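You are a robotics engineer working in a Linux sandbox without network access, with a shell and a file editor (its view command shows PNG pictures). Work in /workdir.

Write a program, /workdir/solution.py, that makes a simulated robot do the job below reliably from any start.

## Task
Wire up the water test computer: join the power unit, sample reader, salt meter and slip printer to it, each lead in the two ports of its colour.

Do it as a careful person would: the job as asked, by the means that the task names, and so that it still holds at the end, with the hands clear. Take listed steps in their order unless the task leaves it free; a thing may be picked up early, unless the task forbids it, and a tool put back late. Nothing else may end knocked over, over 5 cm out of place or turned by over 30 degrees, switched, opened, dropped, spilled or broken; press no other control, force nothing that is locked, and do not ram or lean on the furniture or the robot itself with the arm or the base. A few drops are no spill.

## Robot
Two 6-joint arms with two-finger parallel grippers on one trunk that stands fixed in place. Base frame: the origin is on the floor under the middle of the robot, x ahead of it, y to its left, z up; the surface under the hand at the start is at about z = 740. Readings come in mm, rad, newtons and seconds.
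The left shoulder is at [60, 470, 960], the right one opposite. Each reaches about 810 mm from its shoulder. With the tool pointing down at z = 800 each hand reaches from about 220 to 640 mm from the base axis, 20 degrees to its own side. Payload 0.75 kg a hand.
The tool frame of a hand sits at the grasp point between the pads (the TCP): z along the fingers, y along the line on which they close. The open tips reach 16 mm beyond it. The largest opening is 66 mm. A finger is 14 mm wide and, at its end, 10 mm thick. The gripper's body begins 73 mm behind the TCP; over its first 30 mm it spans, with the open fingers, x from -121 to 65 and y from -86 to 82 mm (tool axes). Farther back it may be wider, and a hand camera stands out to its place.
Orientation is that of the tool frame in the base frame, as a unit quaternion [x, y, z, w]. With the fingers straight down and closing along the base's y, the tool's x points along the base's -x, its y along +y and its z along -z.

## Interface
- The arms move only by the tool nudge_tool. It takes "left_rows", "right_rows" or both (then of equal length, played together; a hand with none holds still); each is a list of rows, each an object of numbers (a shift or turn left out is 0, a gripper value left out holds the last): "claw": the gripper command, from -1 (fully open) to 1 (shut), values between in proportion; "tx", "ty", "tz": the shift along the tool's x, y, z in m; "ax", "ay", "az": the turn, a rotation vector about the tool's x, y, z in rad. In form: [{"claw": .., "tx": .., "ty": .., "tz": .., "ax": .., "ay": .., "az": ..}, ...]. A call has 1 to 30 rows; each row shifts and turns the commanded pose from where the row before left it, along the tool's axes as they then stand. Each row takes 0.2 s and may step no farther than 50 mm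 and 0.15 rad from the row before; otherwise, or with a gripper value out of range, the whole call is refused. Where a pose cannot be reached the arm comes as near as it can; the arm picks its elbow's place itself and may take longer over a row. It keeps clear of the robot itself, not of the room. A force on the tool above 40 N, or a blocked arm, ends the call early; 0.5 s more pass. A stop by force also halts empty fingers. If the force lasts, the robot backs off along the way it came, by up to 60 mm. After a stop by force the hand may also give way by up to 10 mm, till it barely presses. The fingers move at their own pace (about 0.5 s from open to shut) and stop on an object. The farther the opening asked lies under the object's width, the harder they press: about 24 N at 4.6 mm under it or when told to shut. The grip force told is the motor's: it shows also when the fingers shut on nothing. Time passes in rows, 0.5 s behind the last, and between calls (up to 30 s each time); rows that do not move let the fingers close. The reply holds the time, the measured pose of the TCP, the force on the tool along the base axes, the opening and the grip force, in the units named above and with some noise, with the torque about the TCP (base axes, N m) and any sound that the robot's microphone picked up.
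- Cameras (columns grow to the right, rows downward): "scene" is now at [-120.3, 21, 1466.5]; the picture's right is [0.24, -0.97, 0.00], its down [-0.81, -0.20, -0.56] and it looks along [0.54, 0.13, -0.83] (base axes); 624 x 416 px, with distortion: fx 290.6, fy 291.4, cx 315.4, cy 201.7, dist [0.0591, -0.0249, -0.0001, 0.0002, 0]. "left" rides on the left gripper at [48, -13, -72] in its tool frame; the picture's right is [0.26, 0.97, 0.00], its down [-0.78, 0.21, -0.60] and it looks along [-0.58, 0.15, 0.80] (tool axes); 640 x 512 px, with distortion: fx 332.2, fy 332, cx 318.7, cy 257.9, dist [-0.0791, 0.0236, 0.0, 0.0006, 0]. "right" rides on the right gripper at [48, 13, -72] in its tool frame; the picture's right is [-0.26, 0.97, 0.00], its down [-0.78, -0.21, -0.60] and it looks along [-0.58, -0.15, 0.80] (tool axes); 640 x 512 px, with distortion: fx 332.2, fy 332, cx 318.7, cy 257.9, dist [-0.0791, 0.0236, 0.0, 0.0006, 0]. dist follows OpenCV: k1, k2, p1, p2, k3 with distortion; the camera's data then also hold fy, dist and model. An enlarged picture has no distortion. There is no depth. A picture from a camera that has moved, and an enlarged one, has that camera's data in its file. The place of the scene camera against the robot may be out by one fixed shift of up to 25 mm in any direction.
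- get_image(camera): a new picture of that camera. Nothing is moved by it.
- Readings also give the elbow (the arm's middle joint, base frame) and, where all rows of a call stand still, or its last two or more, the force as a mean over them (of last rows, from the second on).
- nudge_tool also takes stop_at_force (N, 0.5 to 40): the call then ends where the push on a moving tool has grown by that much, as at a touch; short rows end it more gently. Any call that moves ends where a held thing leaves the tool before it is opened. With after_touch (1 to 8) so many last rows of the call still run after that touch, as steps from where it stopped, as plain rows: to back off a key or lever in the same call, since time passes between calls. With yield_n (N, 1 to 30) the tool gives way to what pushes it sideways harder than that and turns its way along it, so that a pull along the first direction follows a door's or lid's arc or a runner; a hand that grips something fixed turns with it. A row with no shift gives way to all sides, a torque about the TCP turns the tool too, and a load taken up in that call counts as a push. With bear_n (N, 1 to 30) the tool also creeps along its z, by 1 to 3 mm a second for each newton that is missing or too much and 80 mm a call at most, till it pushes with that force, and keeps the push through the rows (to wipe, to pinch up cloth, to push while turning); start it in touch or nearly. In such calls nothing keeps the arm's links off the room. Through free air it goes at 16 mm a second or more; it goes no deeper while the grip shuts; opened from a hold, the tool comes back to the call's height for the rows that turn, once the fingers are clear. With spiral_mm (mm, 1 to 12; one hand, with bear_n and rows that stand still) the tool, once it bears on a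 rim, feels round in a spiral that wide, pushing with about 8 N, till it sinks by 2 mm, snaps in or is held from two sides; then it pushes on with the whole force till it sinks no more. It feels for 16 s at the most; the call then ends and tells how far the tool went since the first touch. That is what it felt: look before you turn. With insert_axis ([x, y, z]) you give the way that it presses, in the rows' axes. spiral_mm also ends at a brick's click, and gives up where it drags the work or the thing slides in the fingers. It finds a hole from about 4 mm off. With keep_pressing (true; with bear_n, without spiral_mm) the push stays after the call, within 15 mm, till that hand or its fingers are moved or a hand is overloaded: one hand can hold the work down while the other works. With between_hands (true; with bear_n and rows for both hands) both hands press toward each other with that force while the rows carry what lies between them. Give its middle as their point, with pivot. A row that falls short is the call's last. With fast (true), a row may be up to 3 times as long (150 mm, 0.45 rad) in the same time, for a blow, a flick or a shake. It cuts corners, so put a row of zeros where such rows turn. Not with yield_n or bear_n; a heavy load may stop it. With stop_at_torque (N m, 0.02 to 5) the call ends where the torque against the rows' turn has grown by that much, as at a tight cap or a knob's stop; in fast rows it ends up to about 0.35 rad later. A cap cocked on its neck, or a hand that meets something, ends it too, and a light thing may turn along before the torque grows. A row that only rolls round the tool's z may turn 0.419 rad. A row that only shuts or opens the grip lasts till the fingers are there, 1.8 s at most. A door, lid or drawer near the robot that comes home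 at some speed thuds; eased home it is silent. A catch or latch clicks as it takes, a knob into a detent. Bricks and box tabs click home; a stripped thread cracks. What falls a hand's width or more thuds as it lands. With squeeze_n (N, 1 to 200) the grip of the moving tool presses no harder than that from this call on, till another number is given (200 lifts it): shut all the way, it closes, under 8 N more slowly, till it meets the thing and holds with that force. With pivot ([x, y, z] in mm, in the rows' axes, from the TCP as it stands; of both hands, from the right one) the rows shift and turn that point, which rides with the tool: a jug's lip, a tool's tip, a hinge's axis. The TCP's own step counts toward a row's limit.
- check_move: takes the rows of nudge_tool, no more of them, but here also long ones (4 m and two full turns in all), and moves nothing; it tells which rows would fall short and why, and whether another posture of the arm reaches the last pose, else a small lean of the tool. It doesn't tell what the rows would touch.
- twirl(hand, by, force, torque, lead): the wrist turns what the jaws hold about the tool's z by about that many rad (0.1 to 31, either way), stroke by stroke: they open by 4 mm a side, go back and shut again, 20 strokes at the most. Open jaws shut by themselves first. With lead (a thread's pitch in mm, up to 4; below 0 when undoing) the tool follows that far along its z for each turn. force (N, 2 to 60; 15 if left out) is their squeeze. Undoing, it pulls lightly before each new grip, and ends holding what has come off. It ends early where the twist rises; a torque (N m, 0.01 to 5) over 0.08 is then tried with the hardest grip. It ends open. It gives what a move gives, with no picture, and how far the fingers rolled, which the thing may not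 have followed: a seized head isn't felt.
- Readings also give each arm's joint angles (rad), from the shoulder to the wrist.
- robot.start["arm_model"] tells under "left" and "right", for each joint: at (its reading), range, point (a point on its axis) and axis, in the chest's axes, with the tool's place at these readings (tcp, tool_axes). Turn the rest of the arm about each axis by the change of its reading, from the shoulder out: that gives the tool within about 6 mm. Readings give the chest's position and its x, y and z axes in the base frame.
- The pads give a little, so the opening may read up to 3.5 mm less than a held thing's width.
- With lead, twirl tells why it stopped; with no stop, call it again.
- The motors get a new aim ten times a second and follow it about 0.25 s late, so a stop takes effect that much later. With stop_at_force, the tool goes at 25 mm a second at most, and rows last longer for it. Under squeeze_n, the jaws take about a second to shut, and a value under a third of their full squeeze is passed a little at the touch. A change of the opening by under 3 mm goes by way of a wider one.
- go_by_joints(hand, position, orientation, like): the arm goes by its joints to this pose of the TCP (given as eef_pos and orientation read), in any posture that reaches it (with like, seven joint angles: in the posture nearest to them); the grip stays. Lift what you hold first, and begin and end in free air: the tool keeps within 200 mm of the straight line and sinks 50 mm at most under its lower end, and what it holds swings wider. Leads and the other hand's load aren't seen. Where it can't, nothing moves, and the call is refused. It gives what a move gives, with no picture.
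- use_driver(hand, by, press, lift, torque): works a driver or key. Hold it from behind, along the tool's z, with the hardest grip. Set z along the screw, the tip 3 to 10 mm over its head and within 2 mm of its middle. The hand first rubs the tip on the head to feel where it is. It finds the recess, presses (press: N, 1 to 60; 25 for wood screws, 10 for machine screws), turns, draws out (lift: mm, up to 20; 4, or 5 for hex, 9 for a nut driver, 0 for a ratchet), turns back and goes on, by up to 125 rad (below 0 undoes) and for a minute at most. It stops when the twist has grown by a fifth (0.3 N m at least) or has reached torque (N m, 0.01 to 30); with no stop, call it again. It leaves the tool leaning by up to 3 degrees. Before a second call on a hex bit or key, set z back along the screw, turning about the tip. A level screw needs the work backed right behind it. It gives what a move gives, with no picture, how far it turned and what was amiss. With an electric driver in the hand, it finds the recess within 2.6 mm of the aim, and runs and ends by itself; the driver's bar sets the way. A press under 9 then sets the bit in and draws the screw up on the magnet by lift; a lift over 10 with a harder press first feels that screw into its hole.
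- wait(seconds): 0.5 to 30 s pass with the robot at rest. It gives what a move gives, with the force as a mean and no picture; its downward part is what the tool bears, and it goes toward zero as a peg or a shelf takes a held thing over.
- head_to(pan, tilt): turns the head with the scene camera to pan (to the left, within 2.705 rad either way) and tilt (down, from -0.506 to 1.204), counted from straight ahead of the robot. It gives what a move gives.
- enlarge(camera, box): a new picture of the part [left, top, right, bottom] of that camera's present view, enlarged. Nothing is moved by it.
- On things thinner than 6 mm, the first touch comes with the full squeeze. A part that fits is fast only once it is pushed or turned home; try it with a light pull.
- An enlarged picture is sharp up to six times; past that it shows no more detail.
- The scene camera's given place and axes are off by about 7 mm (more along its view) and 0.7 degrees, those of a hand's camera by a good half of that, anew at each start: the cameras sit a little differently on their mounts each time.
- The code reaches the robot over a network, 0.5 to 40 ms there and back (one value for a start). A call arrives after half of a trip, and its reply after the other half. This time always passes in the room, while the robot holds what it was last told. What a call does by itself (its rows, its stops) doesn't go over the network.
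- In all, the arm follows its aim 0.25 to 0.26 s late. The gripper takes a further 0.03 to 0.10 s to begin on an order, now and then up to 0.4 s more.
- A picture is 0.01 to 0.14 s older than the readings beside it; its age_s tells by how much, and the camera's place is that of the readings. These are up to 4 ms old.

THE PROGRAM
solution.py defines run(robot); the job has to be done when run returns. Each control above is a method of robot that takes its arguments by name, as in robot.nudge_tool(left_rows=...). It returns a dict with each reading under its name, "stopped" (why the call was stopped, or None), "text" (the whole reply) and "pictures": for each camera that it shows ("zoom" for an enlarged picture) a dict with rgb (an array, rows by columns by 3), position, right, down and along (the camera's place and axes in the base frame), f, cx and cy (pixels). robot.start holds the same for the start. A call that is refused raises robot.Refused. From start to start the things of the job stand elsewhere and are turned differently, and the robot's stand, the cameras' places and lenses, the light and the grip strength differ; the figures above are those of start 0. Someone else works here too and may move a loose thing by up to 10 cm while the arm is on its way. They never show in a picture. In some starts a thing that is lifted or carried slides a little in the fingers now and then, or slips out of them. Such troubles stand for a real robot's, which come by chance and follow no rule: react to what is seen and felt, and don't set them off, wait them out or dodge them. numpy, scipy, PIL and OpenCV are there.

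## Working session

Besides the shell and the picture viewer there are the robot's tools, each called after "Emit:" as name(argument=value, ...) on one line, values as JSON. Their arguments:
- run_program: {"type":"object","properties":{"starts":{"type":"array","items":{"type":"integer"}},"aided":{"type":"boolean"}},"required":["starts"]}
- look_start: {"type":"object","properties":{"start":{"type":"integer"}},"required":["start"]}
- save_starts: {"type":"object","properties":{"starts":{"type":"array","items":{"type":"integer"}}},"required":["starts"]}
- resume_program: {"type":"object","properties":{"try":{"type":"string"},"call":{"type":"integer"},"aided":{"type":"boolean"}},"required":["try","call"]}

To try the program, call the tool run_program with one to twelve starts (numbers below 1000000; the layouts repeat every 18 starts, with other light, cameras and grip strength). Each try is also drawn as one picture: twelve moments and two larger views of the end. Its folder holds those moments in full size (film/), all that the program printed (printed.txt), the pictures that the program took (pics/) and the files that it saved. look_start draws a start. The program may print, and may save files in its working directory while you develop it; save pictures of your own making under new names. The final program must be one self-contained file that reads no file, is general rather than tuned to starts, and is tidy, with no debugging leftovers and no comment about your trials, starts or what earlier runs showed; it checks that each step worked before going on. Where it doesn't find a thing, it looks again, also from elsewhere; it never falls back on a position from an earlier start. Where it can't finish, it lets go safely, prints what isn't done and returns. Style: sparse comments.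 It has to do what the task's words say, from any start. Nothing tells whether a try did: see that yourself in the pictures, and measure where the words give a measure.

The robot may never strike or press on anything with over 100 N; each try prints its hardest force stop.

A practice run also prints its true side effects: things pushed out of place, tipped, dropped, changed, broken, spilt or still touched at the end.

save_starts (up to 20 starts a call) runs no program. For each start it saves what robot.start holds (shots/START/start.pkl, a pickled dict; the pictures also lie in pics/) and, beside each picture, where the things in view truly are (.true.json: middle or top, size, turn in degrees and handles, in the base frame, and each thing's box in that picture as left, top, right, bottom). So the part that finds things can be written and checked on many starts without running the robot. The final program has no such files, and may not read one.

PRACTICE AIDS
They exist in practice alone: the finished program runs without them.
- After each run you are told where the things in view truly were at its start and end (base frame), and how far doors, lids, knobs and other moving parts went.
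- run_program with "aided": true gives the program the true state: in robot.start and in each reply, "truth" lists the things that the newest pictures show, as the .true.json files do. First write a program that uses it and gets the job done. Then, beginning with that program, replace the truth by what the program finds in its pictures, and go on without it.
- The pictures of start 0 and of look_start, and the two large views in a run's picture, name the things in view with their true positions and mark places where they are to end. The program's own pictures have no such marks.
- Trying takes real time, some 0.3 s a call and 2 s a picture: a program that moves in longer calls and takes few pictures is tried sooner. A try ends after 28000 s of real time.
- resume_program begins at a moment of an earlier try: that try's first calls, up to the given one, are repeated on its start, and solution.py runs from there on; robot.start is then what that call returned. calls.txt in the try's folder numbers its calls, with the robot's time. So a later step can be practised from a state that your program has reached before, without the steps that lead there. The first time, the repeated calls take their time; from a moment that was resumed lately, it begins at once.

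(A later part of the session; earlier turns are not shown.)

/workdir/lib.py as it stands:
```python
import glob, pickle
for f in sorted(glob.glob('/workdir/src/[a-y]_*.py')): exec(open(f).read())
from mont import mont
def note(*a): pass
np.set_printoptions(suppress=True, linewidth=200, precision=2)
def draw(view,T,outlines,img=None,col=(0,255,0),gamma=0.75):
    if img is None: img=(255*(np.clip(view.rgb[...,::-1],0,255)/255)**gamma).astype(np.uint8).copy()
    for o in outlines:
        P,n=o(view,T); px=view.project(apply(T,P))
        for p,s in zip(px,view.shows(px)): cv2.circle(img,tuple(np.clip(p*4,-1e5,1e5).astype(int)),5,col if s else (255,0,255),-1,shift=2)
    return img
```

```bash
cd /workdir && cat src/a_geom.py src/c_arm.py
```

```text
"""Wires up the water test computer: eight plugs into the ports of their colours."""
import itertools

import cv2
import numpy as np
from scipy import ndimage
from scipy.spatial.transform import Rotation

TABLE = 740.0
DEVICES = {"black": "power unit", "blue": "sample reader", "red": "salt meter", "yellow": "slip printer"}
COLOURS = tuple(DEVICES)
DEVICE_TOP = {"black": 826, "blue": 843, "red": 820, "yellow": 870}
COMPUTER_TOP = 815
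# The plate that the arms stand on.
PLATE_FRONT, PLATE_UNDERSIDE, PLATE_TOP = 181, 790, 850

# Plug frame: origin in the middle of the body, x toward the pin, z up.
BODY = np.array([15.0, 9.0, 7.5])
BODY_ROUND = 2.9
BOOT = ((-15.0, 4.87), (-25.0, 3.13))
PIN = {"black": (10.0, 2.3, 2.3), "red": (14.0, 1.8, 1.8), "blue": (9.0, 6.0, 2.3), "yellow": (13.0, 6.0, 4.0)}
FLAT_PINS = ("blue", "yellow")

# Port frame: origin in the middle of the hole's mouth, x into the device, z up.
DISC = 15.0
PORT_HEIGHT = 40.0
HOLE = {"black": (3.2, 3.2), "red": (2.2, 2.2), "blue": (6.5, 2.8), "yellow": (6.5, 4.5)}

# Finger corners as (x, outward from the pad, z) in the tool frame: at the tip, and 40 mm behind it.
FINGER = np.array([[5, 0, 16], [-5, 0, 16], [5, 1.5, 16], [-5, 1.5, 16],
                   [12.8, 3.7, -24], [-19, 3.7, -24], [12.8, 19.5, -24], [-12.8, 19.5, -24]])
HAND = np.array([(x, y, z) for z, xs in ((-73, np.linspace(-121, 65, 13)), (-125, (-121, 75)))
                 for x in xs for y in (-86, -30, 30, 86)])

# Points round a lying plug that the fingers may pass, by (x, y, z) in its frame.
AROUND = np.stack(np.meshgrid(np.arange(-30, 40.0), np.arange(-14, 15), np.arange(0, 31, 5), indexing="ij"), -1)

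# Points at a lead's height all over the table.
MAP_STEP = 1.5
MAP = np.stack(np.meshgrid(np.arange(100, 620, MAP_STEP), np.arange(-600, 660, MAP_STEP), [TABLE + 3], indexing="ij"), -1)[:, :, 0]


class Trouble(Exception):
    """A step did not work out."""


def pose(position=(0, 0, 0), axes=None):
    T = np.eye(4)
    T[:3, 3] = position
    if axes is not None:
        T[:3, :3] = axes
    return T


def turn(x=0.0, y=0.0, z=0.0):
    return pose(axes=Rotation.from_euler("xyz", [x, y, z], degrees=True).as_matrix())


def shift(x=0.0, y=0.0, z=0.0):
    return pose((x, y, z))


def inv(T):
    return pose(-T[:3, :3].T @ T[:3, 3], T[:3, :3].T)


def apply(T, points):
    if T.ndim > 2:
        return points @ T[:, :3, :3].transpose(0, 2, 1) + T[:, None, :3, 3]
    return np.asarray(points, float) @ T[:3, :3].T + T[:3, 3]


def to_vector(T):
    return np.r_[T[:3, 3], Rotation.from_matrix(T[:3, :3]).as_rotvec()]


def from_vector(v):
    return pose(v[:3], Rotation.from_rotvec(v[3:]).as_matrix())


def heading(T):
    return np.degrees(np.arctan2(T[..., 1, 0], T[..., 0, 0]))


def wrap(degrees):
    return (degrees + 180) % 360 - 180


def unit(v):
    return v / np.maximum(np.linalg.norm(v, axis=-1, keepdims=True), 1e-9)


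def hand_axes(yaw, tilt):
    """Fingers down, leaning forward by tilt toward the heading yaw."""
    return turn(z=yaw) @ turn(y=180 - tilt)


def ring(count):
    angles = np.arange(count) * 2 * np.pi / count
    return np.column_stack([np.cos(angles), np.sin(angles)])


def corners(half):
    return np.array(list(itertools.product((-1, 1), repeat=3))) * np.asarray(half, float)


def raised(T, height):
    return shift(z=height) @ T


def level(T):
    return pose(T[:3, 3]) @ turn(z=heading(T))


def on_the_table(plug):
    return raised(plug, TABLE + BODY[2] - plug[2, 3])


def distance(a, b):
    return np.linalg.norm(a[..., :3, 3] - b[..., :3, 3], axis=-1)


def excess(x):
    return np.maximum(x, 0) ** 2


PARK = (290, 480, 980)
CRUISE, HIGH, OVERHEAD, LANE = 818.0, 965.0, 885.0, 65.0


class Arm:
    """One arm: kinematics, moves that allow for the joints' friction, and its camera."""

    def __init__(self, robot, side):
        self.robot, self.side = robot, side
        self.sign = 1 if side == "left" else -1
        model, chest = robot.start["arm_model"][side], np.array(robot.start["chest position"])
        self.used = [i for i, axis in enumerate(model["axis"]) if np.any(axis)]
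        self.zero, self.limits, self.axes, self.points = (
            np.array(model[key], float)[self.used] for key in ("at", "range", "axis", "point"))
        self.axes, self.points = unit(self.axes), self.points + chest
        self.zero_tool = pose(model["tcp"] + chest, Rotation.from_matrix(np.transpose(model["tool_axes"])).as_matrix())
        self.links = np.linalg.norm(np.diff([*self.points[[1, 2, 4]], self.zero_tool[:3, 3]], axis=0), axis=1)
        self.lens = robot.start["pictures"][side]
        self.mount = None
        # From the scene camera's frame to the frame of this arm's readings.
        self.frame = np.eye(4)
        self.front = np.inf
        # The held plug's pose in the tool frame; where it lay, and its colour.
        self.held, self.taken = None, None
        self.snapped = False
        self.read(robot.start)
        self.command = self.tool

    def forward(self, joints):
        T, axes, points = np.eye(4), [], []
        for axis, point, angle in zip(self.axes, self.points, joints - self.zero):
            axes.append(T[:3, :3] @ axis)
            points.append(apply(T, point))
            R = cv2.Rodrigues(axis * angle)[0]
            T = T @ pose(point - R @ point, R)
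        T = T @ self.zero_tool
        return T, np.vstack([np.cross(axes, T[:3, 3] - points).T, np.transpose(axes)])

    def solve(self, target, seed=None):
        """Joint angles for a tool pose, and by how many mm they miss it."""
        joints = np.array(self.joints if seed is None else seed, float)
        weight = np.repeat([1, 200], 3)
        for _ in range(40):
            T, J = self.forward(joints)
            miss = np.r_[target[:3, 3] - T[:3, 3], cv2.Rodrigues(target[:3, :3] @ T[:3, :3].T)[0].ravel()] * weight
            if np.linalg.norm(miss) < 0.01:
                break
            J = J * weight[:, None]
            step = J.T @ np.linalg.solve(J @ J.T + 9 * np.eye(6), miss)
            joints = np.clip(joints + step * min(1, 0.4 / np.abs(step).max()), *self.limits.T)
        return joints, np.linalg.norm(miss)

    def stretch(self, tools):
        """The wrist's distance from the shoulder, as a share of the most that it can be."""
        wrist = tools[..., :3, 3] - self.links[2] * tools[..., :3, 2]
        return np.linalg.norm(wrist - self.points[1], axis=-1) / self.links[:2].sum()

    def strain(self, tools):
        """How awkward these tool poses are for the joints and for the plate that the arms stand on."""
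        upper, fore, hand = self.links
        along = tools[:, :3, 2]
        way = tools[:, :3, 3] - hand * along - self.points[1]
        span, out = np.linalg.norm(way, axis=1), unit(way * [1, 1, 0])
        slope = np.arcsin(way[:, 2] / span) - np.arccos(np.clip((span ** 2 + fore ** 2 - upper ** 2) / (2 * span * fore), -1, 1))
        outward, sideways = np.sum(along * out, 1), np.abs(np.cross(out, along)[:, 2])
        ahead = outward * np.cos(slope) + along[:, 2] * np.sin(slope)
        bend = outward * np.sin(slope) - along[:, 2] * np.cos(slope)
        yaw = wrap(heading(tools) + 180)
        roll = np.maximum(np.abs(yaw - np.degrees(np.arctan2(out[:, 1], out[:, 0]))), np.abs(yaw) + 20)
        body = apply(tools, HAND)
        plate = np.minimum(PLATE_FRONT + 9 - body[..., 0], PLATE_TOP - body[..., 2]).max(1)
        plate = np.maximum(plate, PLATE_FRONT + 9 - apply(tools, fingers(62))[..., 0].min(1))
        return (excess((self.stretch(tools) - 0.92) / 0.018) + excess((0.3 - bend - 0.5 * sideways) / 0.08)
                + excess((-0.2 - ahead) / 0.06) + excess((roll - 105) / 14) + excess(plate / 5))

    def read(self, reply):
        self.tool = pose(reply[self.side + "_eef_pos"], Rotation.from_quat(reply[self.side + "_orientation"]).as_matrix())
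        self.width, self.force = reply[self.side + "_width"], np.array(reply[self.side + "_ft_force"])
        self.joints = self.solve(self.tool, np.array(reply[self.side + "_joint angles"])[self.used])[0]

    def lead(self):
        """How far each joint's command is ahead of the joint."""
        return self.solve(self.command)[0] - self.joints

    def band(self, tool):
        """The leads (falling, rising) within which friction keeps each joint still."""
        reach = np.linalg.norm(tool[:2, 3] - self.points[1, :2])
        return np.array([[-3, -13 - 0.032 * reach, -8, -2.7, -5, -3], [3, 7, 6, 2.7, 5, 3]]) / 1000

    def rows(self, path, pace=25.0):
        rows, last = [], self.command
        for target in path:
            start, swing = last, to_vector(inv(last) @ target)[3:]
            way = target[:3, 3] - start[:3, 3]
            count = int(max(np.linalg.norm(way) / pace, np.linalg.norm(swing) / max(0.12, pace / 400))) + 1
            for share in np.arange(1, count + 1) / count:
                now = pose(start[:3, 3] + share * way, start[:3, :3] @ Rotation.from_rotvec(share * swing).as_matrix())
                step = to_vector(inv(last) @ now) / [1000, 1000, 1000, 1, 1, 1]
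                rows.append(dict(zip(("tx", "ty", "tz", "ax", "ay", "az"), step.tolist())))
                last = now
        return rows

    def can_follow(self, path):
        try:
            return "fall short" not in self.robot.check_move(**{self.side + "_rows": self.rows(path, 250)[:30]})["text"]
        except self.robot.Refused:
            return False

    def send(self, rows, **options):
        try:
            reply = self.robot.nudge_tool(**{self.side + "_rows": rows}, **options)
        except self.robot.Refused as refusal:
            raise Trouble(f"the {self.side} arm refused a move: {refusal}")
        self.read(reply)
        self.snapped |= "snap" in "".join(line for line in reply["text"].splitlines() if "heard" in line)
        if reply["stopped"] or "commanded pose" in reply["text"]:
            self.command = self.tool
        if self.held is not None and self.width < 11:
            self.held = None
            raise Trouble("the plug slipped out of the fingers")
        return reply["stopped"]

    def drive(self, path, pace=25.0, opening=None, rest=0):
        """Commands these poses in turn, as they are."""
        rows = self.rows(path, pace) + [{}] * rest
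        if opening is not None:
            rows[0]["claw"] = 1 - opening / 33
        self.command = path[-1]
        for first in range(0, len(rows), 30):
            stopped = self.send(rows[first:first + 30])
            if stopped:
                raise Trouble(f"the {self.side} arm was stopped: {stopped}")

    def move(self, *targets, pace=25.0, opening=None, rest=0, free=True):
        """Moves through these poses, commanding each joint beyond its goal by its friction band."""
        path, goal, lead = [], self.joints, self.lead()
        for target in targets:
            before, goal = goal, self.solve(target, goal)[0]
            band = self.band(target)
            lead = np.where(np.abs(goal - before) < 0.0008, np.clip(lead, *band), np.where(goal > before, band[1], band[0]))
            path.append(target @ inv(self.forward(goal)[0]) @ self.forward(goal + lead)[0])
        self.drive(path, pace, opening, rest)
        if distance(self.tool, targets[-1]) > 30:
            self.command = self.tool
            raise Trouble(f"the {self.side} arm fell short")
        if free:
            # The true command is never told; what the joints did shows where it must be.
            lead, way = self.lead(), self.joints - before
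            moved = (np.abs(way) > 0.003) & (way * (goal - before) > 0)
            likely = np.where(moved, np.where(way > 0, band[1], band[0]), np.clip(lead, *band))
            self.command = (self.command @ inv(self.forward(self.joints + lead)[0])
                            @ self.forward(self.joints + lead + 0.75 * (likely - lead))[0])

    def above(self, T, height):
        """The pose raised to this height, or as far toward it as is easy for the arm."""
        poses = np.array([raised(T, max(0, z - T[2, 3])) for z in np.linspace(CRUISE, height, 8)])
        strain = self.strain(poses)
        return poses[np.flatnonzero(strain < strain[0] + 2)[-1]]

    def travel(self, target, opening=None, height=CRUISE):
        """Goes there at a height that clears the leads, and along a lane that clears the devices."""
        ends = [self.above(T, height) for T in (self.tool, target)]
        lane = []
        if abs(target[1, 3] - self.tool[1, 3]) > 25:
            for T in ends:
                T = shift(min(0, self.front - LANE - T[0, 3])) @ T
                body = apply(T, HAND)
                lane.append(raised(T, np.max(OVERHEAD - body[body[:, 0] > self.front - 10, 2], initial=0)))
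        path = [self.tool]
        for T in (ends[0], *lane, ends[1]):
            if min(distance(T, path[-1]), distance(T, target)) > 4:
                path.append(T)
        self.move(*path[1:], target, pace=35, opening=opening)

    def park(self):
        home = pose(np.multiply(PARK, (1, self.sign, 1))) @ hand_axes(0, 0)
        if distance(self.tool, home) > 25:
            self.travel(home)

    def grip(self, opening):
        if opening:
            self.held = None
        return self.send([{"claw": 1 - opening / 33}])

    def picture(self, box):
        return self.robot.enlarge(camera=self.side, box=[int(v) for v in box])["pictures"]["zoom"]

    def calibrate(self):
        """Finds where the camera truly sits from how it sees the fingers against the table."""
        best = -1
        for yaw in (0, -45, 45):
            self.move(pose((330, 200 * self.sign, 905)) @ hand_axes(yaw, -10), pace=40, opening=34)
            shots = []
            for opening in (34, 66):
                self.grip(opening)
                view = View(self.picture((120, 80, 520, 400)))
                view.camera = inv(self.tool) @ view.given
                shots.append((view, self.width))
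            mount, support = fit_mount(shots)
            note("calibration", self.side, support, to_vector(inv(view.camera) @ mount))
            if support > best:
                best, self.mount = support, mount
            if best > 0.85:
                return

    def look(self, point, radius):
        """A view round this point, so many mm to each side, with the fingers masked."""
        c = apply(inv(self.tool @ self.mount), point)
        size = np.array(self.lens["rgb"].shape[1::-1])
        scale = self.lens["f"] / max(c[2], 30)
        half = size / 2 * np.clip(2 * radius * scale / size[1], 1 / 6, 1)
        middle = np.clip(c[:2] * scale + [self.lens["cx"], self.lens["cy"]], half, size - half)
        view = View(self.picture(np.r_[middle - half, middle + half]), self.tool @ self.mount)
        view.hide_fingers(self.tool, self.width)
        return view
```

```bash
cd /workdir && cat src/d_bench.py; cat pl.sh lf.sh gaps.sh; ./pl.sh 031_start72 | cut -c1-200 | tail -30
```

```text
LEAD, SIDE_ROOM, PENNED = 440.0, 55.0, 40.0
# How far before the devices a plug still lies safely on the table.
DEEPEST = 225.0


class Port:
    def __init__(self, colour, place):
        self.colour, self.place = colour, place
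        self.on_computer = self.filled = False
        self.failures = self.relays = self.waits = 0
        self.plug = self.insertion = None
        self.last_plug = place

    def __str__(self):
        return f"the {self.colour} port of the {'computer' if self.on_computer else DEVICES[self.colour]}"


class Bench:
    """What the cameras show of ports and leads, in the scene camera's frame."""

    def __init__(self, robot, arms):
        self.robot, self.arms = robot, arms
        self.ports, self.views, self.loose = [], [], {}
        # What the hand cameras saw from close by: (colour, pose, whether a plug lay there).
        self.sightings = []

    def ports_of(self, colour):
        return sorted((p for p in self.ports if p.colour == colour), key=lambda p: p.place[1, 3])

    def depth(self, points):
        """How far behind the devices' faces these points lie."""
        xs, ys = np.transpose([p.place[:2, 3] for p in self.ports])
        return points[..., 0] - xs[np.argmin(np.abs(points[..., 1:2] - ys), -1)]

    def on_table(self, points):
        ys, depth = [p.place[1, 3] for p in self.ports], self.depth(points)
        return (depth < -18) & (depth > -360) & (points[..., 1] > min(ys) - 170) & (points[..., 1] < max(ys) + 200)

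    def intrusion(self, ports, points):
        """By how many mm a plug lying at these points is in the way of leads in these ports."""
        worst = np.full(points.shape[:-1], -SIDE_ROOM)
        for colour in {p.colour for p in ports}:
            ends = np.array([p.place[:2, 3] for p in ports if p.colour == colour])
            (x, y), half = ends.mean(0), np.ptp(ends[:, 1]) / 2
            aside = np.abs(points[..., 1] - y)
            # A lead that is in at both ends hangs as half an ellipse.
            bow = (2 * LEAD / np.pi - half) * np.sqrt(np.maximum(1 - (aside / (half + 45)) ** 2, 0)) * (half > 0)
            worst = np.maximum(worst, np.minimum(half + SIDE_ROOM - aside, 85 + np.maximum(bow, 80) - x + points[..., 0]))
        return worst

    def hemming(self, point):
        """By how many mm a plug lying there is within the reach of finished leads."""
        return self.intrusion([port for port in self.ports if all(p.filled for p in self.ports_of(port.colour))], point)

    def crowding(self, tools):
        """How close the hand comes to table, devices and seated plugs in these tool poses."""
        body = apply(tools, HAND)
        room = body[..., 2] - TABLE - 12
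        for port in self.ports:
            x, y = np.moveaxis(body[..., :2] - port.place[:2, 3], -1, 0)
            half, top = (50, COMPUTER_TOP) if port.on_computer else (80, DEVICE_TOP[port.colour])
            top = np.where(port.on_computer & (x > 95), 1020, np.minimum(top, 845 + x))
            room = np.where((np.abs(y) < half) & (x > -10), np.minimum(room, body[..., 2] - top), room)
            if port.filled:
                room = np.where((np.abs(y) < 32) & (x > -55), np.minimum(room, body[..., 2] - 785), room)
        return excess((15 - room.min(1)) / 5) + excess((self.depth(apply(tools, fingers(30))).max(1) + 8) / 2.5)

    def scene_views(self, x, ys=(390, 30, -330), half=(84, 56)):
        for arm in self.arms:
            arm.park()
        middles = self.scene.project([[x, y, TABLE] for y in ys])
        boxes = np.clip(np.hstack([middles - half, middles + half]), 0, np.tile(self.scene.size, 2))
        return [View(self.robot.enlarge(camera="scene", box=[int(v) for v in box])["pictures"]["zoom"]) for box in boxes]

    def hand_views(self, stands):
        """Views from above the table's near side, from each (sideways offset, tilt) of each arm."""
        views = []
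        for arm in self.arms:
            for y, tilt in stands:
                arm.move(pose((285, y * arm.sign, 935)) @ hand_axes(0, tilt), pace=45, opening=66)
                views.append(arm.look(arm.tool[:3, 3], 500))
                views[-1].camera = inv(arm.frame) @ views[-1].camera
                views[-1].hide_plate(30)
            arm.park()
        return views

    def find_ports(self):
        found, views = {}, []
        for attempt in range(4):
            if attempt < 3:
                self.robot.head_to(pan=0.03 + 0.05 * attempt, tilt=0.95 - 0.04 * attempt)
                self.scene = View(self.robot.get_image(camera="scene")["pictures"]["scene"])
                views += self.scene_views(520) if attempt == 0 else self.scene_views(540, range(-450, 600, 200), (60, 40))
            else:
                views += self.hand_views(((400, 0), (200, 0)))
            found = {c: distinct([f for view in views for f in search_ports(view, c) if f[0] > 0.85], 70) for c in COLOURS}
            if all(len(pair) >= 2 for pair in found.values()):
                break
        self.ports = [Port(c, place) for c, pair in found.items() if len(pair) >= 2 for _, place in pair[:2]]
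        if not self.ports:
            raise Trouble("no pair of ports was found")
        middle = np.median([p.place[1, 3] for p in self.ports])
        for colour in {p.colour for p in self.ports}:
            min(self.ports_of(colour), key=lambda p: abs(p.place[1, 3] - middle)).on_computer = True
        self.set_lanes()
        note("ports", [p.place for p in self.ports])

    def set_lanes(self):
        for arm in self.arms:
            arm.front = min(p.place[0, 3] for p in self.ports) + arm.frame[0, 3]

    def check_ports(self):
        """Follows ports that have moved, and notices plugs that have come out."""
        for colour in COLOURS:
            free = distinct([f for view in self.views for f in search_ports(view, colour)], 30)
            for port in self.ports_of(colour):
                score, place = max((f for f in free if distance(f[1], port.place) < 125), key=lambda f: f[0], default=(0, None))
                if port.filled and score > 0.96: note("filled port scores", str(port), score)
                if score > 1.1:
                    if port.filled: note("CAME OUT", str(port))
                    port.filled = False
                    if distance(place, port.place) > 6:
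                        note("PORT MOVED", str(port), place)
                        port.place = pose(place[:3, 3], port.place[:3, :3])

    def find_plugs(self, views, colour):
        seated = [p.place[:3, 3] for p in self.ports_of(colour) if p.filled]
        allowed = lambda p: self.on_table(p) and all(np.linalg.norm(p - end) < 560 for end in seated)
        astray = lambda plug: max(min(distance(plug, p.place) for p in self.ports_of(colour)) - 300, 0) / 1000
        found = distinct([(score - astray(plug), plug) for view in views for score, plug in search_plugs(view, colour, allowed)], 28)
        for seen_colour, seen, there in self.sightings:
            for k, (score, plug) in enumerate(found):
                if seen_colour == colour and distance(seen, plug) < 20:
                    found[k] = (max(score, 0.75), seen) if there else (score - 0.2, plug)
        return sorted(found, key=lambda f: -f[0])

    def verify(self, colour, plug):
        """Has a hand camera look at what may be a plug."""
        self.sightings.append((colour, plug, False))
        view = self.view_of(plug[:3, 3], 110)
        view.hide_plate(30)
        found = search_plugs(view, colour, lambda p: np.linalg.norm(p - plug[:3, 3]) < 55)
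        note("verify", colour, plug, found[:2])
        if found and found[0][0] > 0.52:
            self.sightings[-1] = colour, pose(plug[:3, 3], found[0][1][:3, :3]), True

    def survey(self):
        """Looks the bench over; where plugs are missing, the hands look too."""
        self.views = self.scene_views(np.median([p.place[0, 3] for p in self.ports]) - 105)
        for view in self.views:
            view.hide_plate(-12)
        self.check_ports()
        self.set_lanes()
        extra = []
        for colour in COLOURS:
            wanted = sum(not p.filled for p in self.ports_of(colour))
            found = self.find_plugs(self.views, colour) if wanted else []
            for score, plug in found[:wanted + 1]:
                known = any(c == colour and distance(seen, plug) < 20 for c, seen, _ in self.sightings)
                if score <= 0.7 and not known and sum(s > 0.7 for s, _ in found) < wanted:
                    self.verify(colour, plug)
                    found = self.find_plugs(self.views, colour)
            if sum(score > 0.7 for score, _ in found) < wanted:
                extra = extra or self.hand_views(((400, -25), (140, -25)))
                found = self.find_plugs(self.views + extra, colour)
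            if wanted: note("loose", colour, found[:3])
            self.loose[colour] = [plug for score, plug in found[:wanted] if score > 0.5]

    def strain(self, arm, tools):
        """How awkward these tool poses are; beyond AWKWARD they are not to be tried."""
        tools = np.reshape(tools, (-1, 4, 4))
        return arm.strain(arm.frame @ tools) + self.crowding(tools)

    def view_of(self, point, radius=500):
        """A hand camera's view that has this point of the table clear of the fingers and of the plate."""
        stands = []
        for arm, yaw, tilt, away in itertools.product(self.arms, range(-60, 61, 20), range(-55, -14, 10), (220, 260, 300)):
            axes = hand_axes(yaw, tilt)
            tool = pose(point - apply(axes @ arm.mount, away * unit(np.array([0, -0.42, 1])))) @ axes
            x, _, z = (tool @ arm.mount)[:3, 3]
            nearest = x - (x - PLATE_FRONT) * (z - TABLE) / (z - PLATE_UNDERSIDE)
            cost = 3 * self.strain(arm, tool)[0] + excess((nearest + 70 - point[0]) / 15) + (300 - away) / 40 + abs(yaw) / 60
            stands.append((cost, arm, arm.frame @ tool))
        stands.sort(key=lambda stand: stand[0])
        for cost, arm, tool in stands[:10]:
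            if arm.can_follow([tool]):
                note("stand", point, cost, arm.side, tool, np.degrees(np.arcsin(np.hypot(*tool[:2, 2]))))
                arm.move(tool, pace=45, opening=66)
                view = arm.look(apply(arm.frame, point), radius)
                view.camera = inv(arm.frame) @ view.camera
                arm.park()
                return view
        raise Trouble("no hand camera reaches over the leads")

    def crossings(self, pair, plugs, plausible):
        """The upper colour at each crossing of two leads behind these plugs, the nearest to the plugs first."""
        bright, dark = sorted(pair, key=lambda colour: colour == "black")
        middle, best = np.mean([plug[:3, 3] for plug in plugs], 0), []
        for back in (170, 90):
            view = self.view_of(np.mean([apply(plug, [-back, 0, 0]) for plug in plugs], 0))
            gaps = search_gaps(view, bright, dark, self.on_table)
            found = [(dark, gap) for gap in gaps]
            found += [(bright, place) for place in search_crossings(view, bright, dark, self.on_table)
                      if all(np.linalg.norm(place - gap) > 35 for gap in gaps)]
            note("crossings", found)
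            if found and plausible(len(found)):
                best = found
                break
            best = best or found
        return [upper for upper, place in sorted(best, key=lambda f: np.linalg.norm(f[1] - middle))]

    def clear_spots(self, plug, colour):
        """Poses at which this plug could be laid down, how much is in the way at each, and over how much it would be swept."""
        seen = {c: np.max([table_map(view, view.likeness(c)) for view in self.views], 0) > 0.6 for c in COLOURS}
        x, y, _ = np.moveaxis(apply(inv(plug), MAP), -1, 0)
        own = seen.pop(colour) & ((np.abs(y) > 40 - 0.25 * x) | (x > 40))
        back = np.median([p.place[0, 3] for p in self.ports]) - MAP[..., 0]
        taken = np.any([own, *seen.values()], 0) & self.on_table(MAP) & (back < DEEPEST + 45)
        room = map_distance(taken)
        room_at = lambda points: sample_at(room, (points[..., 1::-1] - MAP[0, 0, 1::-1]) / MAP_STEP)
        places = MAP[::8, ::12][back[::8, ::12] < DEEPEST] * [1, 1, 0] + [0, 0, TABLE + BODY[2]]
        places = places[(self.depth(places) < -65) & self.on_table(places + [0, 120, 0]) & self.on_table(places - [0, 120, 0])]
        # Other leads that the plug, or its lead behind it, would be swept over.
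        ways = np.stack([np.linspace(apply(plug, [-back, 0, 0]), places - [0.3 * back, 0, 0], 60) for back in (0, 50, 100)], 1)
        over = np.any((room_at(ways) < 4) & (np.linalg.norm(ways - ways[0], axis=-1) > 12), 0).sum(0)
        spots = np.tile([turn(z=yaw) for yaw in range(-90, 91, 18)], (len(places), 1, 1, 1))
        spots[..., :3, 3] = places[:, None]
        over, spots = np.repeat(over, spots.shape[1]), spots.reshape(-1, 4, 4)
        along = apply(spots, np.array([[x, 0, 0] for x in (-16, -4, 8, 22)], float))
        return spots, excess((30 - room_at(along).min(1)) / 8) + (heading(spots) / 35) ** 2, over
#!/bin/bash
awk -v a=${2:-0} -v b=${3:-99999} '{ if ($0 ~ /^#/) {n=substr($1,2)+0}; if (n>=a && n<=b) print }' /workdir/runs/$1/log.txt | grep -E "plan|untangle|crossings|Trouble|pop|thud|CAME|MOVED|TOW|TOPPLE|EXCEP" | sed 's/the //g; s/ port of / /; s/ tilt / t/; s/\.00//g; s/ 747 / /g; s/ spot None//; s/ cost / c/; s/stopped in row.*limit at/STOP/; s/(readings.*//' | cut -c1-120
#!/bin/bash
# lf.sh run from to [extra regex to drop]
awk -v a=${2:-0} -v b=${3:-99999} '{ if ($0 ~ /^#/) {n=substr($1,2)+0}; if (n>=a && n<=b) print }' /workdir/runs/$1/log.txt | grep -v -E "^#[0-9]+ p[0-9]+ (front|calibration|stand|ports|${4:-zzz}) " | sed "s/(the readings.*//; s/'stops so far[^']*', //; s/the //g; s/stopped in row . (\(left\|right\) hand): force on tool passed its limit at/STOP/" | cut -c1-${W:-130}
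#!/bin/bash
for r in /workdir/runs/$1_*; do echo -n "$(basename $r): "; grep -E "inspect" $r/log.txt | sed -E 's/the ([a-z]+) port of the ([a-z]+)( [a-z]+)? gap/\1-\2/' | awk '{printf "%s ", ($5>0.9? $4":"$5 : $5)}'; for k in TOW DRAW "BACK OUT" TOPPLE " wide " EXCEPTION "CAME OUT" "MOVED" pop thud; do n=$(grep -c "$k" $r/log.txt); [ $n -gt 0 ] && echo -n "| $k $n "; done; echo; done
#29 p2 plan red computer <458 -163 y-3> right t14 c6.97 spot <364 -78 y0> wish
#46 p4 plan red salt meter <452 -317 y-9> right t20 c0.02 
#78 p12 plan blue computer <366 273 y-24> left t0 c10.37 spot <340 246 y-18> wish
#95 p14 plan blue sample reader <432 413 y-24> left t14 c0.42 
#130 p23 crossings ((yellow, [282.2 104.2 743.0]))
#130 p23 untangle (yellow) 101.20
#131 p23 plan yellow slip printer <452 -9 y12> right t14 c6.72 spot <472 -114 y0> wish
#147 p25 untangle (yellow) 99.69
#148 p25 plan yellow computer <416 140 y26> left t14 c8.87 spot <400 84 y18> 
#164 p27 untangle (yellow) 55.78
#165 p27 plan yellow computer <395 83 y12> right t44 c2.80 
#201 p35 plan yellow slip printer <469 -115 y15> right t20 c0.02 
#233 p43 plan black computer <499 68 y23> left t20 c0.02 
#267 p52 plan black power unit <424 208 y0> left t14 c0.34 
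#299 p60 plan blue computer <340 244 y-27> left t0 c11.59 spot <376 174 y0> 
#317 p62 plan blue computer <375 172 y-18> left t26 c11.40 
#357 p70 plan red computer <367 -73 y33> right t14 c6.51 spot <364 -78 y0> 
#374 p72 plan red computer <367 -77 y23> right t14 c11.42 spot <364 -78 y0> 
#391 p74 plan red computer <368 -74 y23> right t14 c16.43 spot <364 -78 y0> 
#408 p76 plan red computer <369 -78 y21> right t14 c21.43 spot <364 -78 y0> 
#425 p78 plan red computer <365 -79 y21> right t14 c26.41 spot <364 -78 y0> 
#442 p80 plan red computer <367 -76 y21> right t0 c32.18 spot <364 -78 y0> 
#459 p82 plan red computer <364 -78 y21> right t14 c36.40 spot <364 -78 y0> 
#476 p84 plan red computer <368 -77 y21> right t26 c42.70 spot <364 -78 y0> 
#493 p86 plan red computer <372 -71 y21> right t26 c47.04 spot <364 -78 y0> 
#510 p88 plan red computer <371 -74 y21> right t26 c52.09 spot <364 -78 y0> 
#527 p90 plan red computer <370 -74 y21> right t20 c56.58 spot <364 -78 y0> 
#544 p92 plan red computer <366 -76 y21> right t-15 c64.70 spot <364 -78 y0> 
#561 p94 plan red computer <364 -75 y21> right t-15 c69.69 spot <364 -78 y0> 
```

```bash
cd /workdir && cat t25.py; grep -E "ports|register" runs/031_start72/log.txt | cut -c1-400; ./lf.sh 031_start72 355 392
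```

```text
# dry run of the planner on the true layouts (leads drawn as Bezier curves)
from layouts import *
import lib,sys
class R:
    Refused=Exception
    def check_move(self,**k): return {'text':''}
TOP={0:['yellow'],3:['yellow'],15:['yellow'],9:['yellow','black']}
BGR=dict(black=(30,30,30),blue=(255,80,0),red=(0,0,230),yellow=(0,190,220))
def curve(a,b):
    t=np.linspace(0,1,200)[:,None]
    for k in range(30,400,10):
        q=np.array([apply(a,[-25,0,0]),apply(a,[-25-k,0,0]),apply(b,[-25-k,0,0]),apply(b,[-25,0,0])])
        cv=(1-t)**3*q[0]+3*t*(1-t)**2*q[1]+3*t*t*(1-t)*q[2]+t**3*q[3]
        if np.linalg.norm(np.diff(cv,axis=0),axis=1).sum()>440: break
    return np.vstack([np.linspace(apply(a,[15,0,0]),q[0],20),cv,np.linspace(q[3],apply(b,[15,0,0]),20)])
class FV:
    def __init__(s,st): s.st=st
    def likeness(s,c):
        m=np.zeros(MAP.shape[:2],np.float32); cv=curve(*s.st[c]); cv2.polylines(m,[((cv[:,1::-1]-MAP[0,0,1::-1])/1.5).astype(np.int32)],False,1,3); return m
lib.table_map=lambda v,m:m
ims=[]
for s in map(int,sys.argv[1:]):
    r=R(); r.start=pickle.load(open(f'shots/{s}/start.pkl','rb')); job=Job(r); b=job.bench
    ports,st,T=load(s); C=ports['red'][1]
    for c in COLOURS:
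        for P in ports[c]: p=Port(c,P); p.on_computer=abs(P[1,3]-C[1,3])<130; b.ports.append(p)
    seated=[]; ups=list(TOP.get(s,['black'] if s in(1,2,13,14) else []))
    def survey(): b.views=[FV(st)]; b.loose={c:[P for P in st[c] if not any(P is q for q in seated)] for c in COLOURS}
    b.survey=survey; b.crossings=lambda *a:list(ups)
    o='%2d'%s; im=np.full((200,470,3),235,np.uint8); px=lambda p:(int((620-p[1])*0.4),int((620-p[0])*0.4))
    for c in COLOURS:
        for P in ports[c]: cv2.circle(im,px(P[:3,3]),5,BGR[c],-1)
        cv2.polylines(im,[np.array([px(p) for p in curve(*st[c])])],False,BGR[c],1)
    for k in range(25):
        w0={p:p.waits for p in b.ports}
        try: m=job.next_move()
        except Trouble as e: o+=' !!'+str(e); break
        if not m: break
        port,arm,grasp,spot=m; wish=port.waits>w0[port]
        i=[P is port.plug for P in st[port.colour]].index(True); nm=port.colour[:3]+'RL'[b.ports_of(port.colour).index(port)]
        if port in job.far_pair() and ups and (wish or spot is None): ups.pop(0)
        if spot is None: new=port.place@shift(-15); seated.append(new); port.filled=True; o+=' '+nm
        else:
            new=spot.copy()
            o+=' %s%s(%d,%d,%d°%s%d)'%(nm,'w' if wish else 'r',-b.depth(new[:3,3]),new[1,3]-C[1,3]+31,heading(new),arm.side[0],round(np.degrees(np.arcsin(grasp[0,2]))))
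            cv2.line(im,px(port.plug[:3,3]),px(new[:3,3]),(170,170,170),1); cv2.arrowedLine(im,px(apply(new,[-25,0,0])),px(apply(new,[25,0,0])),BGR[port.colour],3,tipLength=.3)
        st[port.colour][i]=new
    print(o,flush=True); cv2.putText(im,str(s),(3,15),0,.5,(0,120,0),2); cv2.rectangle(im,(0,0),(469,199),(0,0,0)); ims.append(im)
mont('v/m.png',ims,3,1)
#19 p0 ports (<534 438 780 y0>, <562 135 780 y0>, <535 288 780 y0>, <561 10 780 y0>, <561 -182 780 y0>, <562 72 780 y0>, <555 -332 780 y0>, <561 -51 780 y0>)
#21 p1 register left [-28.6 19.0 -2.0] 0.94
#24 p2 register right [-29.6 13.0 2.6] 0.94
#356 p70 loose red ((0.97, <367 -73 747 y33>))
#357 p70 plan red port of computer <367 -73 747 y33> right tilt 14.00 cost 6.51 spot <364 -78 747 y0> 
#359 p71 plug red 0.98 0.97 [3.3 2.8 -0.8 1.8 2.2 -2.4]
#361 p72 plug2 [0.0 0.0 0.0 1.7 -0.6 0.0] 0.98 clutter (0, 0, 0, 0, 0, 0, 0, 0, 0, 0, 0, 0, 0, 0)
#363 p72 miss [-0.7 1.1 -0.0]
#364 p72 grip -3.00 0 17.10
#373 p72 loose red ((0.98, <367 -77 747 y23>))
#374 p72 plan red port of computer <367 -77 747 y23> right tilt 14.00 cost 11.42 spot <364 -78 747 y0> 
#376 p73 plug red 0.96 0.96 [2.2 3.7 -1.3 2.0 2.3 -1.3]
#378 p74 plug2 [0.0 0.0 0.0 2.0 -0.1 0.0] 0.98 clutter (0, 0, 0, 0, 0, 0, 0, 0, 0, 0, 0, 0, 0, 0)
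#380 p74 miss [-0.2 0.2 -0.6]
#381 p74 grip -3.00 0 16.80
#390 p74 loose red ((0.98, <368 -74 747 y23>))
#391 p74 plan red port of computer <368 -74 747 y23> right tilt 14.00 cost 16.43 spot <364 -78 747 y0> 
```

```bash
cd /workdir && ./pl.sh 031_start133; ./pl.sh 031_start135
```

```text
#43 p3 plan red computer <243 -229 y-9> right t-15 c12.84 spot <220 -150 y0> wish
#75 p10 plan red salt meter <232 -401 y-9> right t0 c13.66 spot <280 -294 y0> 
#103 p16 plan red salt meter <274 -284 y3> right t14 c0.97 
Trouble: plug did not snap into red salt meter.
#187 p33 plan red salt meter <303 -249 y15> right t14 c0.88 
Trouble: plug did not snap into red salt meter.
#269 p50 PORT MOVED red salt meter <392 -246 780 y0>
#274 p51 plan red salt meter <301 -253 y12> right t20 c0.04 
Trouble: plug did not snap into red salt meter.
#356 p68 PORT MOVED red salt meter <379 -244 780 y0>
#361 p69 plan blue computer <377 107 y3> left t20 c22.20 spot <352 66 y18> wish
#379 p71 plan blue computer <356 61 y9> left t14 c21.44 spot <280 12 y0> wish
#402 p74 plan blue sample reader <366 258 y9> left t26 c0.06 
#472 p91 crossings ()
#476 p92 crossings ()
#476 p92 untangle () 61.49
#477 p92 plan black computer <286 -20 y-6> left t20 c0.02 
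Trouble: left arm was stopped: STOP 40 N 
#495 p95 crossings ()
#499 p96 crossings ()
#499 p96 untangle () 61.47
#500 p96 plan black computer <286 -20 y-6> left t14 c0.34 
Trouble: left arm was stopped: STOP 47 N 
#516 p99 untangle () 61.47
#517 p99 plan black computer <286 -20 y-6> left t20 c0.02 
Trouble: left arm was stopped: STOP 40 N 
#531 p102 untangle () 61.47
#532 p102 plan black computer <286 -20 y-6> left t14 c0.67 
Trouble: left arm was stopped: STOP 46 N 
#548 p105 untangle () 61.47
#549 p105 plan black computer <286 -20 y-6> left t20 c0.02 
Trouble: left arm was stopped: STOP 40 N 
#565 p108 untangle () 61.47
#566 p108 plan black computer <286 -20 y-6> left t14 c6.28 spot <292 -60 y0> 
Trouble: left arm was stopped: STOP 40 N 
#590 p112 untangle () 61.47
#591 p112 plan black computer <286 -20 y-6> left t20 c0.02 
#603 p115 TOW
#639 p123 plan black power unit <298 133 y-12> left t14 c0.34 
#674 p131 plan red salt meter <281 -252 y9> right t14 c20.72 spot <304 -438 y-72> wish
#695 p134 plan yellow computer <358 7 y-33> left t14 c6.55 spot <328 30 y0> 
#713 p136 plan yellow computer <328 29 y-21> left t14 c11.22 spot <328 30 y0> 
#731 p138 plan yellow computer <328 29 y-18> right t20 c9.55 
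#768 p146 plan yellow slip printer <266 -110 y-27> right t0 c14.02 spot <280 -78 y0> 
#785 p148 plan yellow slip printer <279 -74 y6> right t14 c0.75 
#848 p164 plan blue computer <309 -163 y-78> left t38 c3.64 
Trouble: plug did not snap into blue computer.
#932 p180 plan blue computer <328 -58 y-18> right t26 c0.87 
#997 p193 plan red computer <226 -117 y9> right t0 c13.80 spot <280 -78 y0> 
#1015 p195 plan red computer <281 -75 y15> left t14 c4.30 
Trouble: plug did not snap into red computer.
#1094 p211 plan red computer <339 8 y9> left t26 c0.06 
#1132 p220 plan red salt meter <286 -358 y-72> right t14 c2.93 
#39 p2 plan red computer <445 -154 y9> right t14 c9.85 spot <340 -114 y0> wish
#57 p4 plan red salt meter <467 -306 y6> right t20 c0.59 
#91 p12 plan blue computer <466 351 y12> left t14 c8.58 spot <352 318 y18> wish
#108 p14 plan blue sample reader <435 501 y18> left t14 c0.34 
#146 p23 crossings ((black, [328.0 76.5 743.0]), (yellow, [424.3 92.3 743.0]))
#146 p23 untangle (yellow, black) -47.28
#147 p23 plan yellow computer <505 64 y-9> left t14 c13.22 spot <352 84 y-18> wish
#165 p25 untangle (black) 20.66
#166 p25 plan black computer <472 105 y21> left t20 c0.02 
#202 p35 plan black power unit <424 248 y9> left t20 c0.02 
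#236 p45 plan yellow computer <357 93 y3> right t44 c19.59 
Trouble: plug did not snap into yellow computer.
#298 p61 plan yellow computer <462 -6 y-27> left t20 c20.25 spot <448 12 y0> 
#316 p63 plan yellow computer <449 8 y-18> right t44 c17.70 
Trouble: yellow plug sits badly in fingers.
#358 p71 plan yellow computer <472 27 y-12> left t44 c22.11 
#421 p84 plan yellow slip printer <488 -88 y-3> right t20 c0.02 
#455 p92 plan blue computer <370 271 y-30> left t14 c10.18 spot <364 318 y18> 
#473 p94 plan blue computer <374 294 y-9> left t14 c15.16 spot <376 264 y18> 
#491 p96 plan blue computer <384 251 y-6> left t32 c9.62 
#533 p106 plan red computer <343 -94 y42> right t14 c7.38 spot <376 -6 y18> 
#550 p108 plan red computer <378 -5 y36> left t20 c6.52 
Trouble: left arm fell short.
```

```bash
cd /workdir && W=150 ./lf.sh 031_start133 103 272 | grep -v -E " (loose|port|plug2|miss) " 
```

```text
#105 p17 plug red 0.90 0.92 [2.9 -7.5 -1.4 1.2 2.2 4.3]
#110 p18 grip -5.00 0 17.00
#112 p19 held [-2.4 0.0 -0.5 0.2 0.1 0.2] 0.97 60
#115 p21 held [-0.2 0.0 0.3 0.2 0.4 -0.0] 0.97 63 0.23
#115 p21 near [0.9 -2.4 -1.0 -0.0 -0.4 -0.1] 0.93 99 tip [-21.4 5.0 1.6 0.3 0.1 0.1]
#117 p22 held [-0.0 0.0 0.0 0.2 0.1 -0.0] 0.83 61 0.05
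#117 p22 near [-0.8 -0.4 0.5 0.0 0.4 0.9] 0.94 75 tip [-7.6 2.5 -0.7 0.1 -0.4 -0.6]
#119 p23 held [-0.3 0.1 0.4 0.2 0.0 0.1] 0.68 62 0.48
#119 p23 near [0.0 -0.6 -0.4 0.0 -0.1 -0.3] 0.99 41 tip [-1.0 1.0 0.3 0.1 0.3 0.2]
#120 p23 enter [2.5 -0.3 -0.7] [-8.6 -6.7 1.6]
#121 p23 enter [3.7 -0.7 -0.7] [-8.9 -6.1 2.3]
#122 p23 enter [6.8 -0.8 -0.9] [-8.1 -6.0 4.5]
#123 p24 held [-0.3 0.1 0.4 0.1 0.6 0.0] 0.79 61 0.35
#123 p24 near [-0.0 -0.6 -0.1 -0.0 -0.2 -0.0] 1.00 33 tip [6.9 -0.2 -0.8 -0.2 0.2 -0.3]
#124 p24 seat [9.3 -0.3 -1.0] [-16.1 -11.2 7.4] False
#125 p24 seat [9.4 -0.4 -1.0] [-16.5 -9.7 5.9] False
#126 p24 seat [10.9 -0.1 -1.7] [-19.1 -13.2 9.1] False
#127 p24 seat [11.2 -0.2 -2.2] [-19.4 -9.8 8.9] False
#128 p24 seat [11.4 -0.1 -2.5] [-24.4 -13.9 10.1] False
#129 p24 seat [11.5 -0.2 -3.2] [-25.2 -12.1 12.0] False
#130 p24 seat [12.1 -0.4 -4.0] [-27.9 -15.0 11.9] False
#131 p24 seat [12.4 -0.4 -4.3] [-26.4 -12.3 12.3] False
#131 p24 BACK OUT
#134 p25 held [-0.8 0.0 1.0 0.1 -0.6 0.0] 0.97 62 1.51
#134 p25 near [-2.4 0.5 0.3 -0.0 0.2 0.6] 0.92 79 tip [-20.2 -1.0 -0.4 -0.6 -0.9 -0.4]
#136 p26 held [-0.0 0.0 0.0 -0.0 0.3 -0.0] 0.73 60 0.14
#136 p26 near [-0.3 -1.0 -0.2 0.0 0.0 0.5] 0.93 62 tip [-7.9 0.6 1.4 0.2 0.0 -0.6]
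#138 p27 held [-0.1 0.1 0.1 0.0 0.2 0.0] 0.62 62 0.09
#138 p27 near [0.1 -0.6 0.1 -0.0 -0.2 -0.1] 1.00 39 tip [-0.8 -0.5 0.3 0.2 0.4 -0.1]
#139 p27 enter [2.8 -0.1 -0.7] [-8.0 -5.4 3.2]
#140 p27 enter [3.4 -0.2 -0.8] [-11.0 -7.2 1.7]
#141 p27 enter [6.8 -0.3 -0.7] [-8.2 -6.4 5.9]
#142 p28 held [-0.0 0.1 0.1 0.0 0.0 0.1] 0.73 62 0.11
#142 p28 near [-0.0 -0.2 -0.1 -0.0 -0.0 -0.1] 1.00 31 tip [6.8 -0.0 -0.7 -0.1 0.1 -0.2]
#143 p28 seat [8.9 -0.5 -1.1] [-13.4 -9.9 7.3] False
#144 p28 seat [9.7 -0.3 -1.5] [-18.0 -12.7 8.7] False
#145 p28 seat [9.9 -0.2 -1.7] [-19.9 -12.2 9.9] False
#146 p28 seat [10.3 0.1 -2.5] [-23.8 -14.9 9.9] False
#147 p28 seat [10.5 -0.1 -2.7] [-24.7 -14.9 10.1] False
#148 p28 seat [10.7 -0.1 -3.4] [-25.4 -14.7 11.0] False
#149 p28 seat [11.0 -0.1 -3.8] [-25.6 -15.5 10.2] False
#149 p28 BACK OUT
#152 p29 held [-0.4 -0.0 0.5 0.1 -1.9 -0.3] 0.97 63 1.57
#152 p29 near [-0.9 1.9 0.3 -0.0 -0.1 -0.1] 0.92 78 tip [-22.1 -2.3 0.1 -0.1 -2.0 -0.0]
#154 p30 held [0.2 0.0 -0.2 0.1 -0.6 0.1] 0.77 61 0.22
#154 p30 near [1.1 -1.7 -0.6 0.0 -0.1 -0.1] 0.92 71 tip [-9.0 3.0 2.6 0.3 0.1 0.0]
#156 p31 held [-0.0 0.0 0.1 -0.1 -0.1 0.1] 0.63 63 0.16
#156 p31 near [0.1 -0.7 -0.4 -0.0 -0.1 -0.2] 1.00 43 tip [-0.8 0.9 0.4 0.1 0.2 0.3]
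#157 p31 enter [1.9 0.1 -0.5] [-10.6 -9.5 2.3]
#158 p31 enter [3.0 -0.2 -0.3] [-11.5 -7.9 1.3]
#159 p31 enter [4.8 -0.2 -0.6] [-12.2 -8.7 2.2]
#160 p31 enter [6.7 -0.3 -0.9] [-12.2 -8.4 5.1]
#161 p32 held [0.1 0.1 -0.1 -0.0 -0.7 0.2] 0.82 62 0.32
#161 p32 near [-0.1 -0.3 -0.1 -0.0 0.0 -0.0] 1.00 30 tip [6.8 0.0 -0.8 -0.1 0.0 -0.3]
#162 p32 seat [8.1 -0.2 -0.9] [-13.8 -7.3 6.6] False
#163 p32 seat [9.1 -0.4 -1.2] [-18.1 -12.5 10.5] False
#164 p32 seat [9.2 -0.3 -1.3] [-20.4 -12.2 9.2] False
#165 p32 seat [9.6 -0.3 -1.7] [-21.4 -11.9 10.5] False
#166 p32 seat [9.9 -0.2 -2.1] [-21.5 -11.8 11.9] False
#167 p32 seat [10.0 -0.1 -2.5] [-24.2 -13.8 11.0] False
#168 p32 seat [10.5 -0.1 -3.1] [-25.5 -15.1 11.2] False
#169 p32 seat [10.7 -0.2 -3.5] [-28.2 -14.4 11.2] False
#169 p32 BACK OUT
#186 p33 verify red <219 -129 747 y15> ((0.95, <231 -143 747 y12>))
#189 p34 register right [2.4 30.0 3.5] 0.92
#191 p35 plug red 0.97 0.90 [3.8 -5.2 -1.3 0.3 -0.3 3.8]
#196 p36 grip -5.00 0 17.20
#198 p37 held [0.8 0.0 -0.4 0.0 0.1 0.5] 0.98 61
#201 p39 held [0.1 -0.1 -0.1 0.1 -0.3 -0.0] 0.97 61 0.10
#201 p39 near [0.3 -1.7 -1.7 -0.0 -0.4 0.1] 0.92 88 tip [-23.1 1.6 -0.2 -0.3 0.6 -0.2]
#203 p40 held [0.1 -0.0 -0.1 0.0 -0.3 0.0] 0.81 61 0.08
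#203 p40 near [-0.6 -0.9 0.3 -0.0 0.4 0.8] 0.95 74 tip [-6.4 3.1 -0.5 0.1 -0.2 -0.4]
#205 p41 held [-0.1 0.0 0.1 0.0 0.0 -0.0] 0.63 61 0.12
#205 p41 near [-0.3 -0.4 -0.1 -0.0 -0.3 -0.1] 0.86 48 tip [-0.9 -0.8 -0.7 -0.1 0.3 -0.1]
#206 p41 enter [2.1 0.3 -0.1] [-11.3 -9.2 3.4]
#207 p41 enter [4.7 -0.6 -0.9] [-8.0 -5.4 3.9]
#208 p41 enter [5.8 -0.7 -1.0] [-11.9 -7.2 5.3]
#209 p41 enter [8.1 -1.0 -1.3] [-12.1 -8.5 5.0]
#210 p42 held [-0.1 0.0 0.2 0.0 -0.2 -0.0] 0.73 60 0.33
#210 p42 near [0.0 -0.8 -0.2 0.0 -0.1 -0.1] 1.00 39 tip [8.0 -0.2 -1.1 0.1 0.3 -0.2]
#211 p42 seat [9.7 0.0 -1.1] [-14.4 -10.0 6.3] False
#212 p42 seat [10.1 -0.0 -1.5] [-18.6 -11.7 8.2] False
#213 p42 seat [10.5 -0.0 -2.4] [-20.0 -12.2 8.5] False
#214 p42 seat [11.0 0.2 -3.5] [-23.7 -14.1 10.6] False
#215 p42 seat [11.4 0.1 -4.1] [-25.2 -12.7 10.9] False
#216 p42 seat [11.5 -0.0 -4.8] [-23.9 -11.6 13.0] False
#217 p42 seat [11.7 0.1 -5.3] [-25.2 -11.0 13.2] False
#217 p42 BACK OUT
#220 p43 held [-0.7 0.0 1.0 0.1 -2.6 -0.3] 0.97 61 2.43
#220 p43 near [-2.8 1.5 -0.0 -0.0 0.2 -0.1] 0.91 78 tip [-20.9 -1.4 2.2 0.1 -2.9 -0.2]
#222 p44 held [0.1 -0.0 -0.2 0.1 -0.2 -0.0] 0.84 61 0.15
#222 p44 near [-0.1 -1.2 0.3 0.0 0.0 0.6] 0.94 75 tip [-8.3 1.5 0.5 -0.0 -0.1 -0.7]
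#224 p45 held [0.0 -0.0 -0.1 0.0 -0.0 -0.1] 0.62 60 0.16
#224 p45 near [0.1 -0.7 -0.3 0.0 -0.2 -0.2] 1.00 41 tip [-1.0 0.7 1.1 0.2 0.5 0.1]
#225 p45 enter [3.9 -0.1 -1.0] [-6.3 -4.2 5.2]
#226 p45 enter [6.2 -0.3 -1.0] [-11.9 -7.8 5.2]
#227 p45 enter [8.5 -0.8 -1.0] [-14.0 -9.2 7.9]
#228 p46 held [-0.1 0.1 0.2 -0.1 -0.1 0.1] 0.81 59 0.29
#228 p46 near [-0.1 -0.6 0.1 -0.0 -0.1 -0.1] 1.00 32 tip [8.5 -0.1 -1.2 0.1 0.3 -0.0]
#229 p46 seat [9.8 -0.1 -1.7] [-18.2 -10.3 9.2] False
#230 p46 seat [10.2 0.1 -2.2] [-19.2 -9.9 11.1] False
#231 p46 seat [10.5 -0.0 -3.2] [-20.5 -11.0 11.5] False
#232 p46 seat [10.7 0.4 -4.0] [-23.0 -12.7 11.1] False
#233 p46 seat [11.1 0.0 -4.9] [-23.8 -11.9 12.2] False
#234 p46 seat [12.5 0.6 -5.3] [-24.0 -12.1 11.0] False
#234 p46 BACK OUT
#237 p47 held [-0.5 -0.0 0.8 0.1 -2.3 -0.1] 0.96 64 2.00
#237 p47 near [-5.1 1.5 -0.2 -0.0 0.3 0.1] 0.91 75 tip [-18.3 -2.7 -0.5 -0.2 -2.5 -0.4]
#239 p48 held [0.1 -0.0 -0.2 0.0 -0.5 0.1] 0.81 64 0.11
#239 p48 near [0.4 -1.3 -0.3 -0.0 -0.4 -0.1] 0.91 75 tip [-7.4 2.8 1.3 0.4 0.1 0.4]
#241 p49 held [0.1 -0.0 -0.1 0.0 -0.3 -0.0] 0.66 65 0.06
#241 p49 near [-0.1 -0.3 -0.3 0.0 -0.0 -0.1] 1.00 41 tip [-1.2 0.0 0.9 0.1 0.2 -0.1]
#242 p49 enter [2.6 -0.3 -0.3] [-10.4 -6.9 2.6]
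#243 p49 enter [3.9 -0.2 -0.7] [-13.1 -9.2 2.7]
#244 p49 enter [7.6 -0.7 -0.7] [-10.6 -5.6 8.0]
#245 p50 held [-0.0 0.1 0.0 -0.1 -0.3 0.2] 0.81 65 0.22
#245 p50 near [0.1 -0.7 -0.0 -0.0 -0.1 0.0] 1.00 33 tip [7.5 0.0 -0.7 -0.2 0.3 -0.1]
#246 p50 seat [8.7 -0.1 -0.7] [-19.1 -11.2 9.3] False
#247 p50 seat [9.5 -0.1 -0.8] [-19.0 -10.9 7.7] False
#248 p50 seat [9.8 -0.1 -1.2] [-22.2 -12.4 8.9] False
#249 p50 seat [10.0 0.1 -1.9] [-22.2 -12.6 9.2] False
#250 p50 seat [10.3 0.0 -2.9] [-25.7 -12.9 11.0] False
#251 p50 seat [11.8 0.8 -3.7] [-23.2 -12.2 9.3] False
#252 p50 seat [13.4 1.6 -3.7] [-23.2 -13.3 8.9] False
#253 p50 seat [14.4 1.9 -3.9] [-24.9 -13.3 11.8] False
#254 p50 seat [15.8 2.3 -4.0] [-22.0 -9.9 9.7] False
#255 p50 seat [17.4 2.3 -4.4] [-24.3 -9.6 11.3] False
#256 p50 seat [19.1 2.5 -4.5] [-24.0 -10.4 9.3] False
#256 p50 BACK OUT
```

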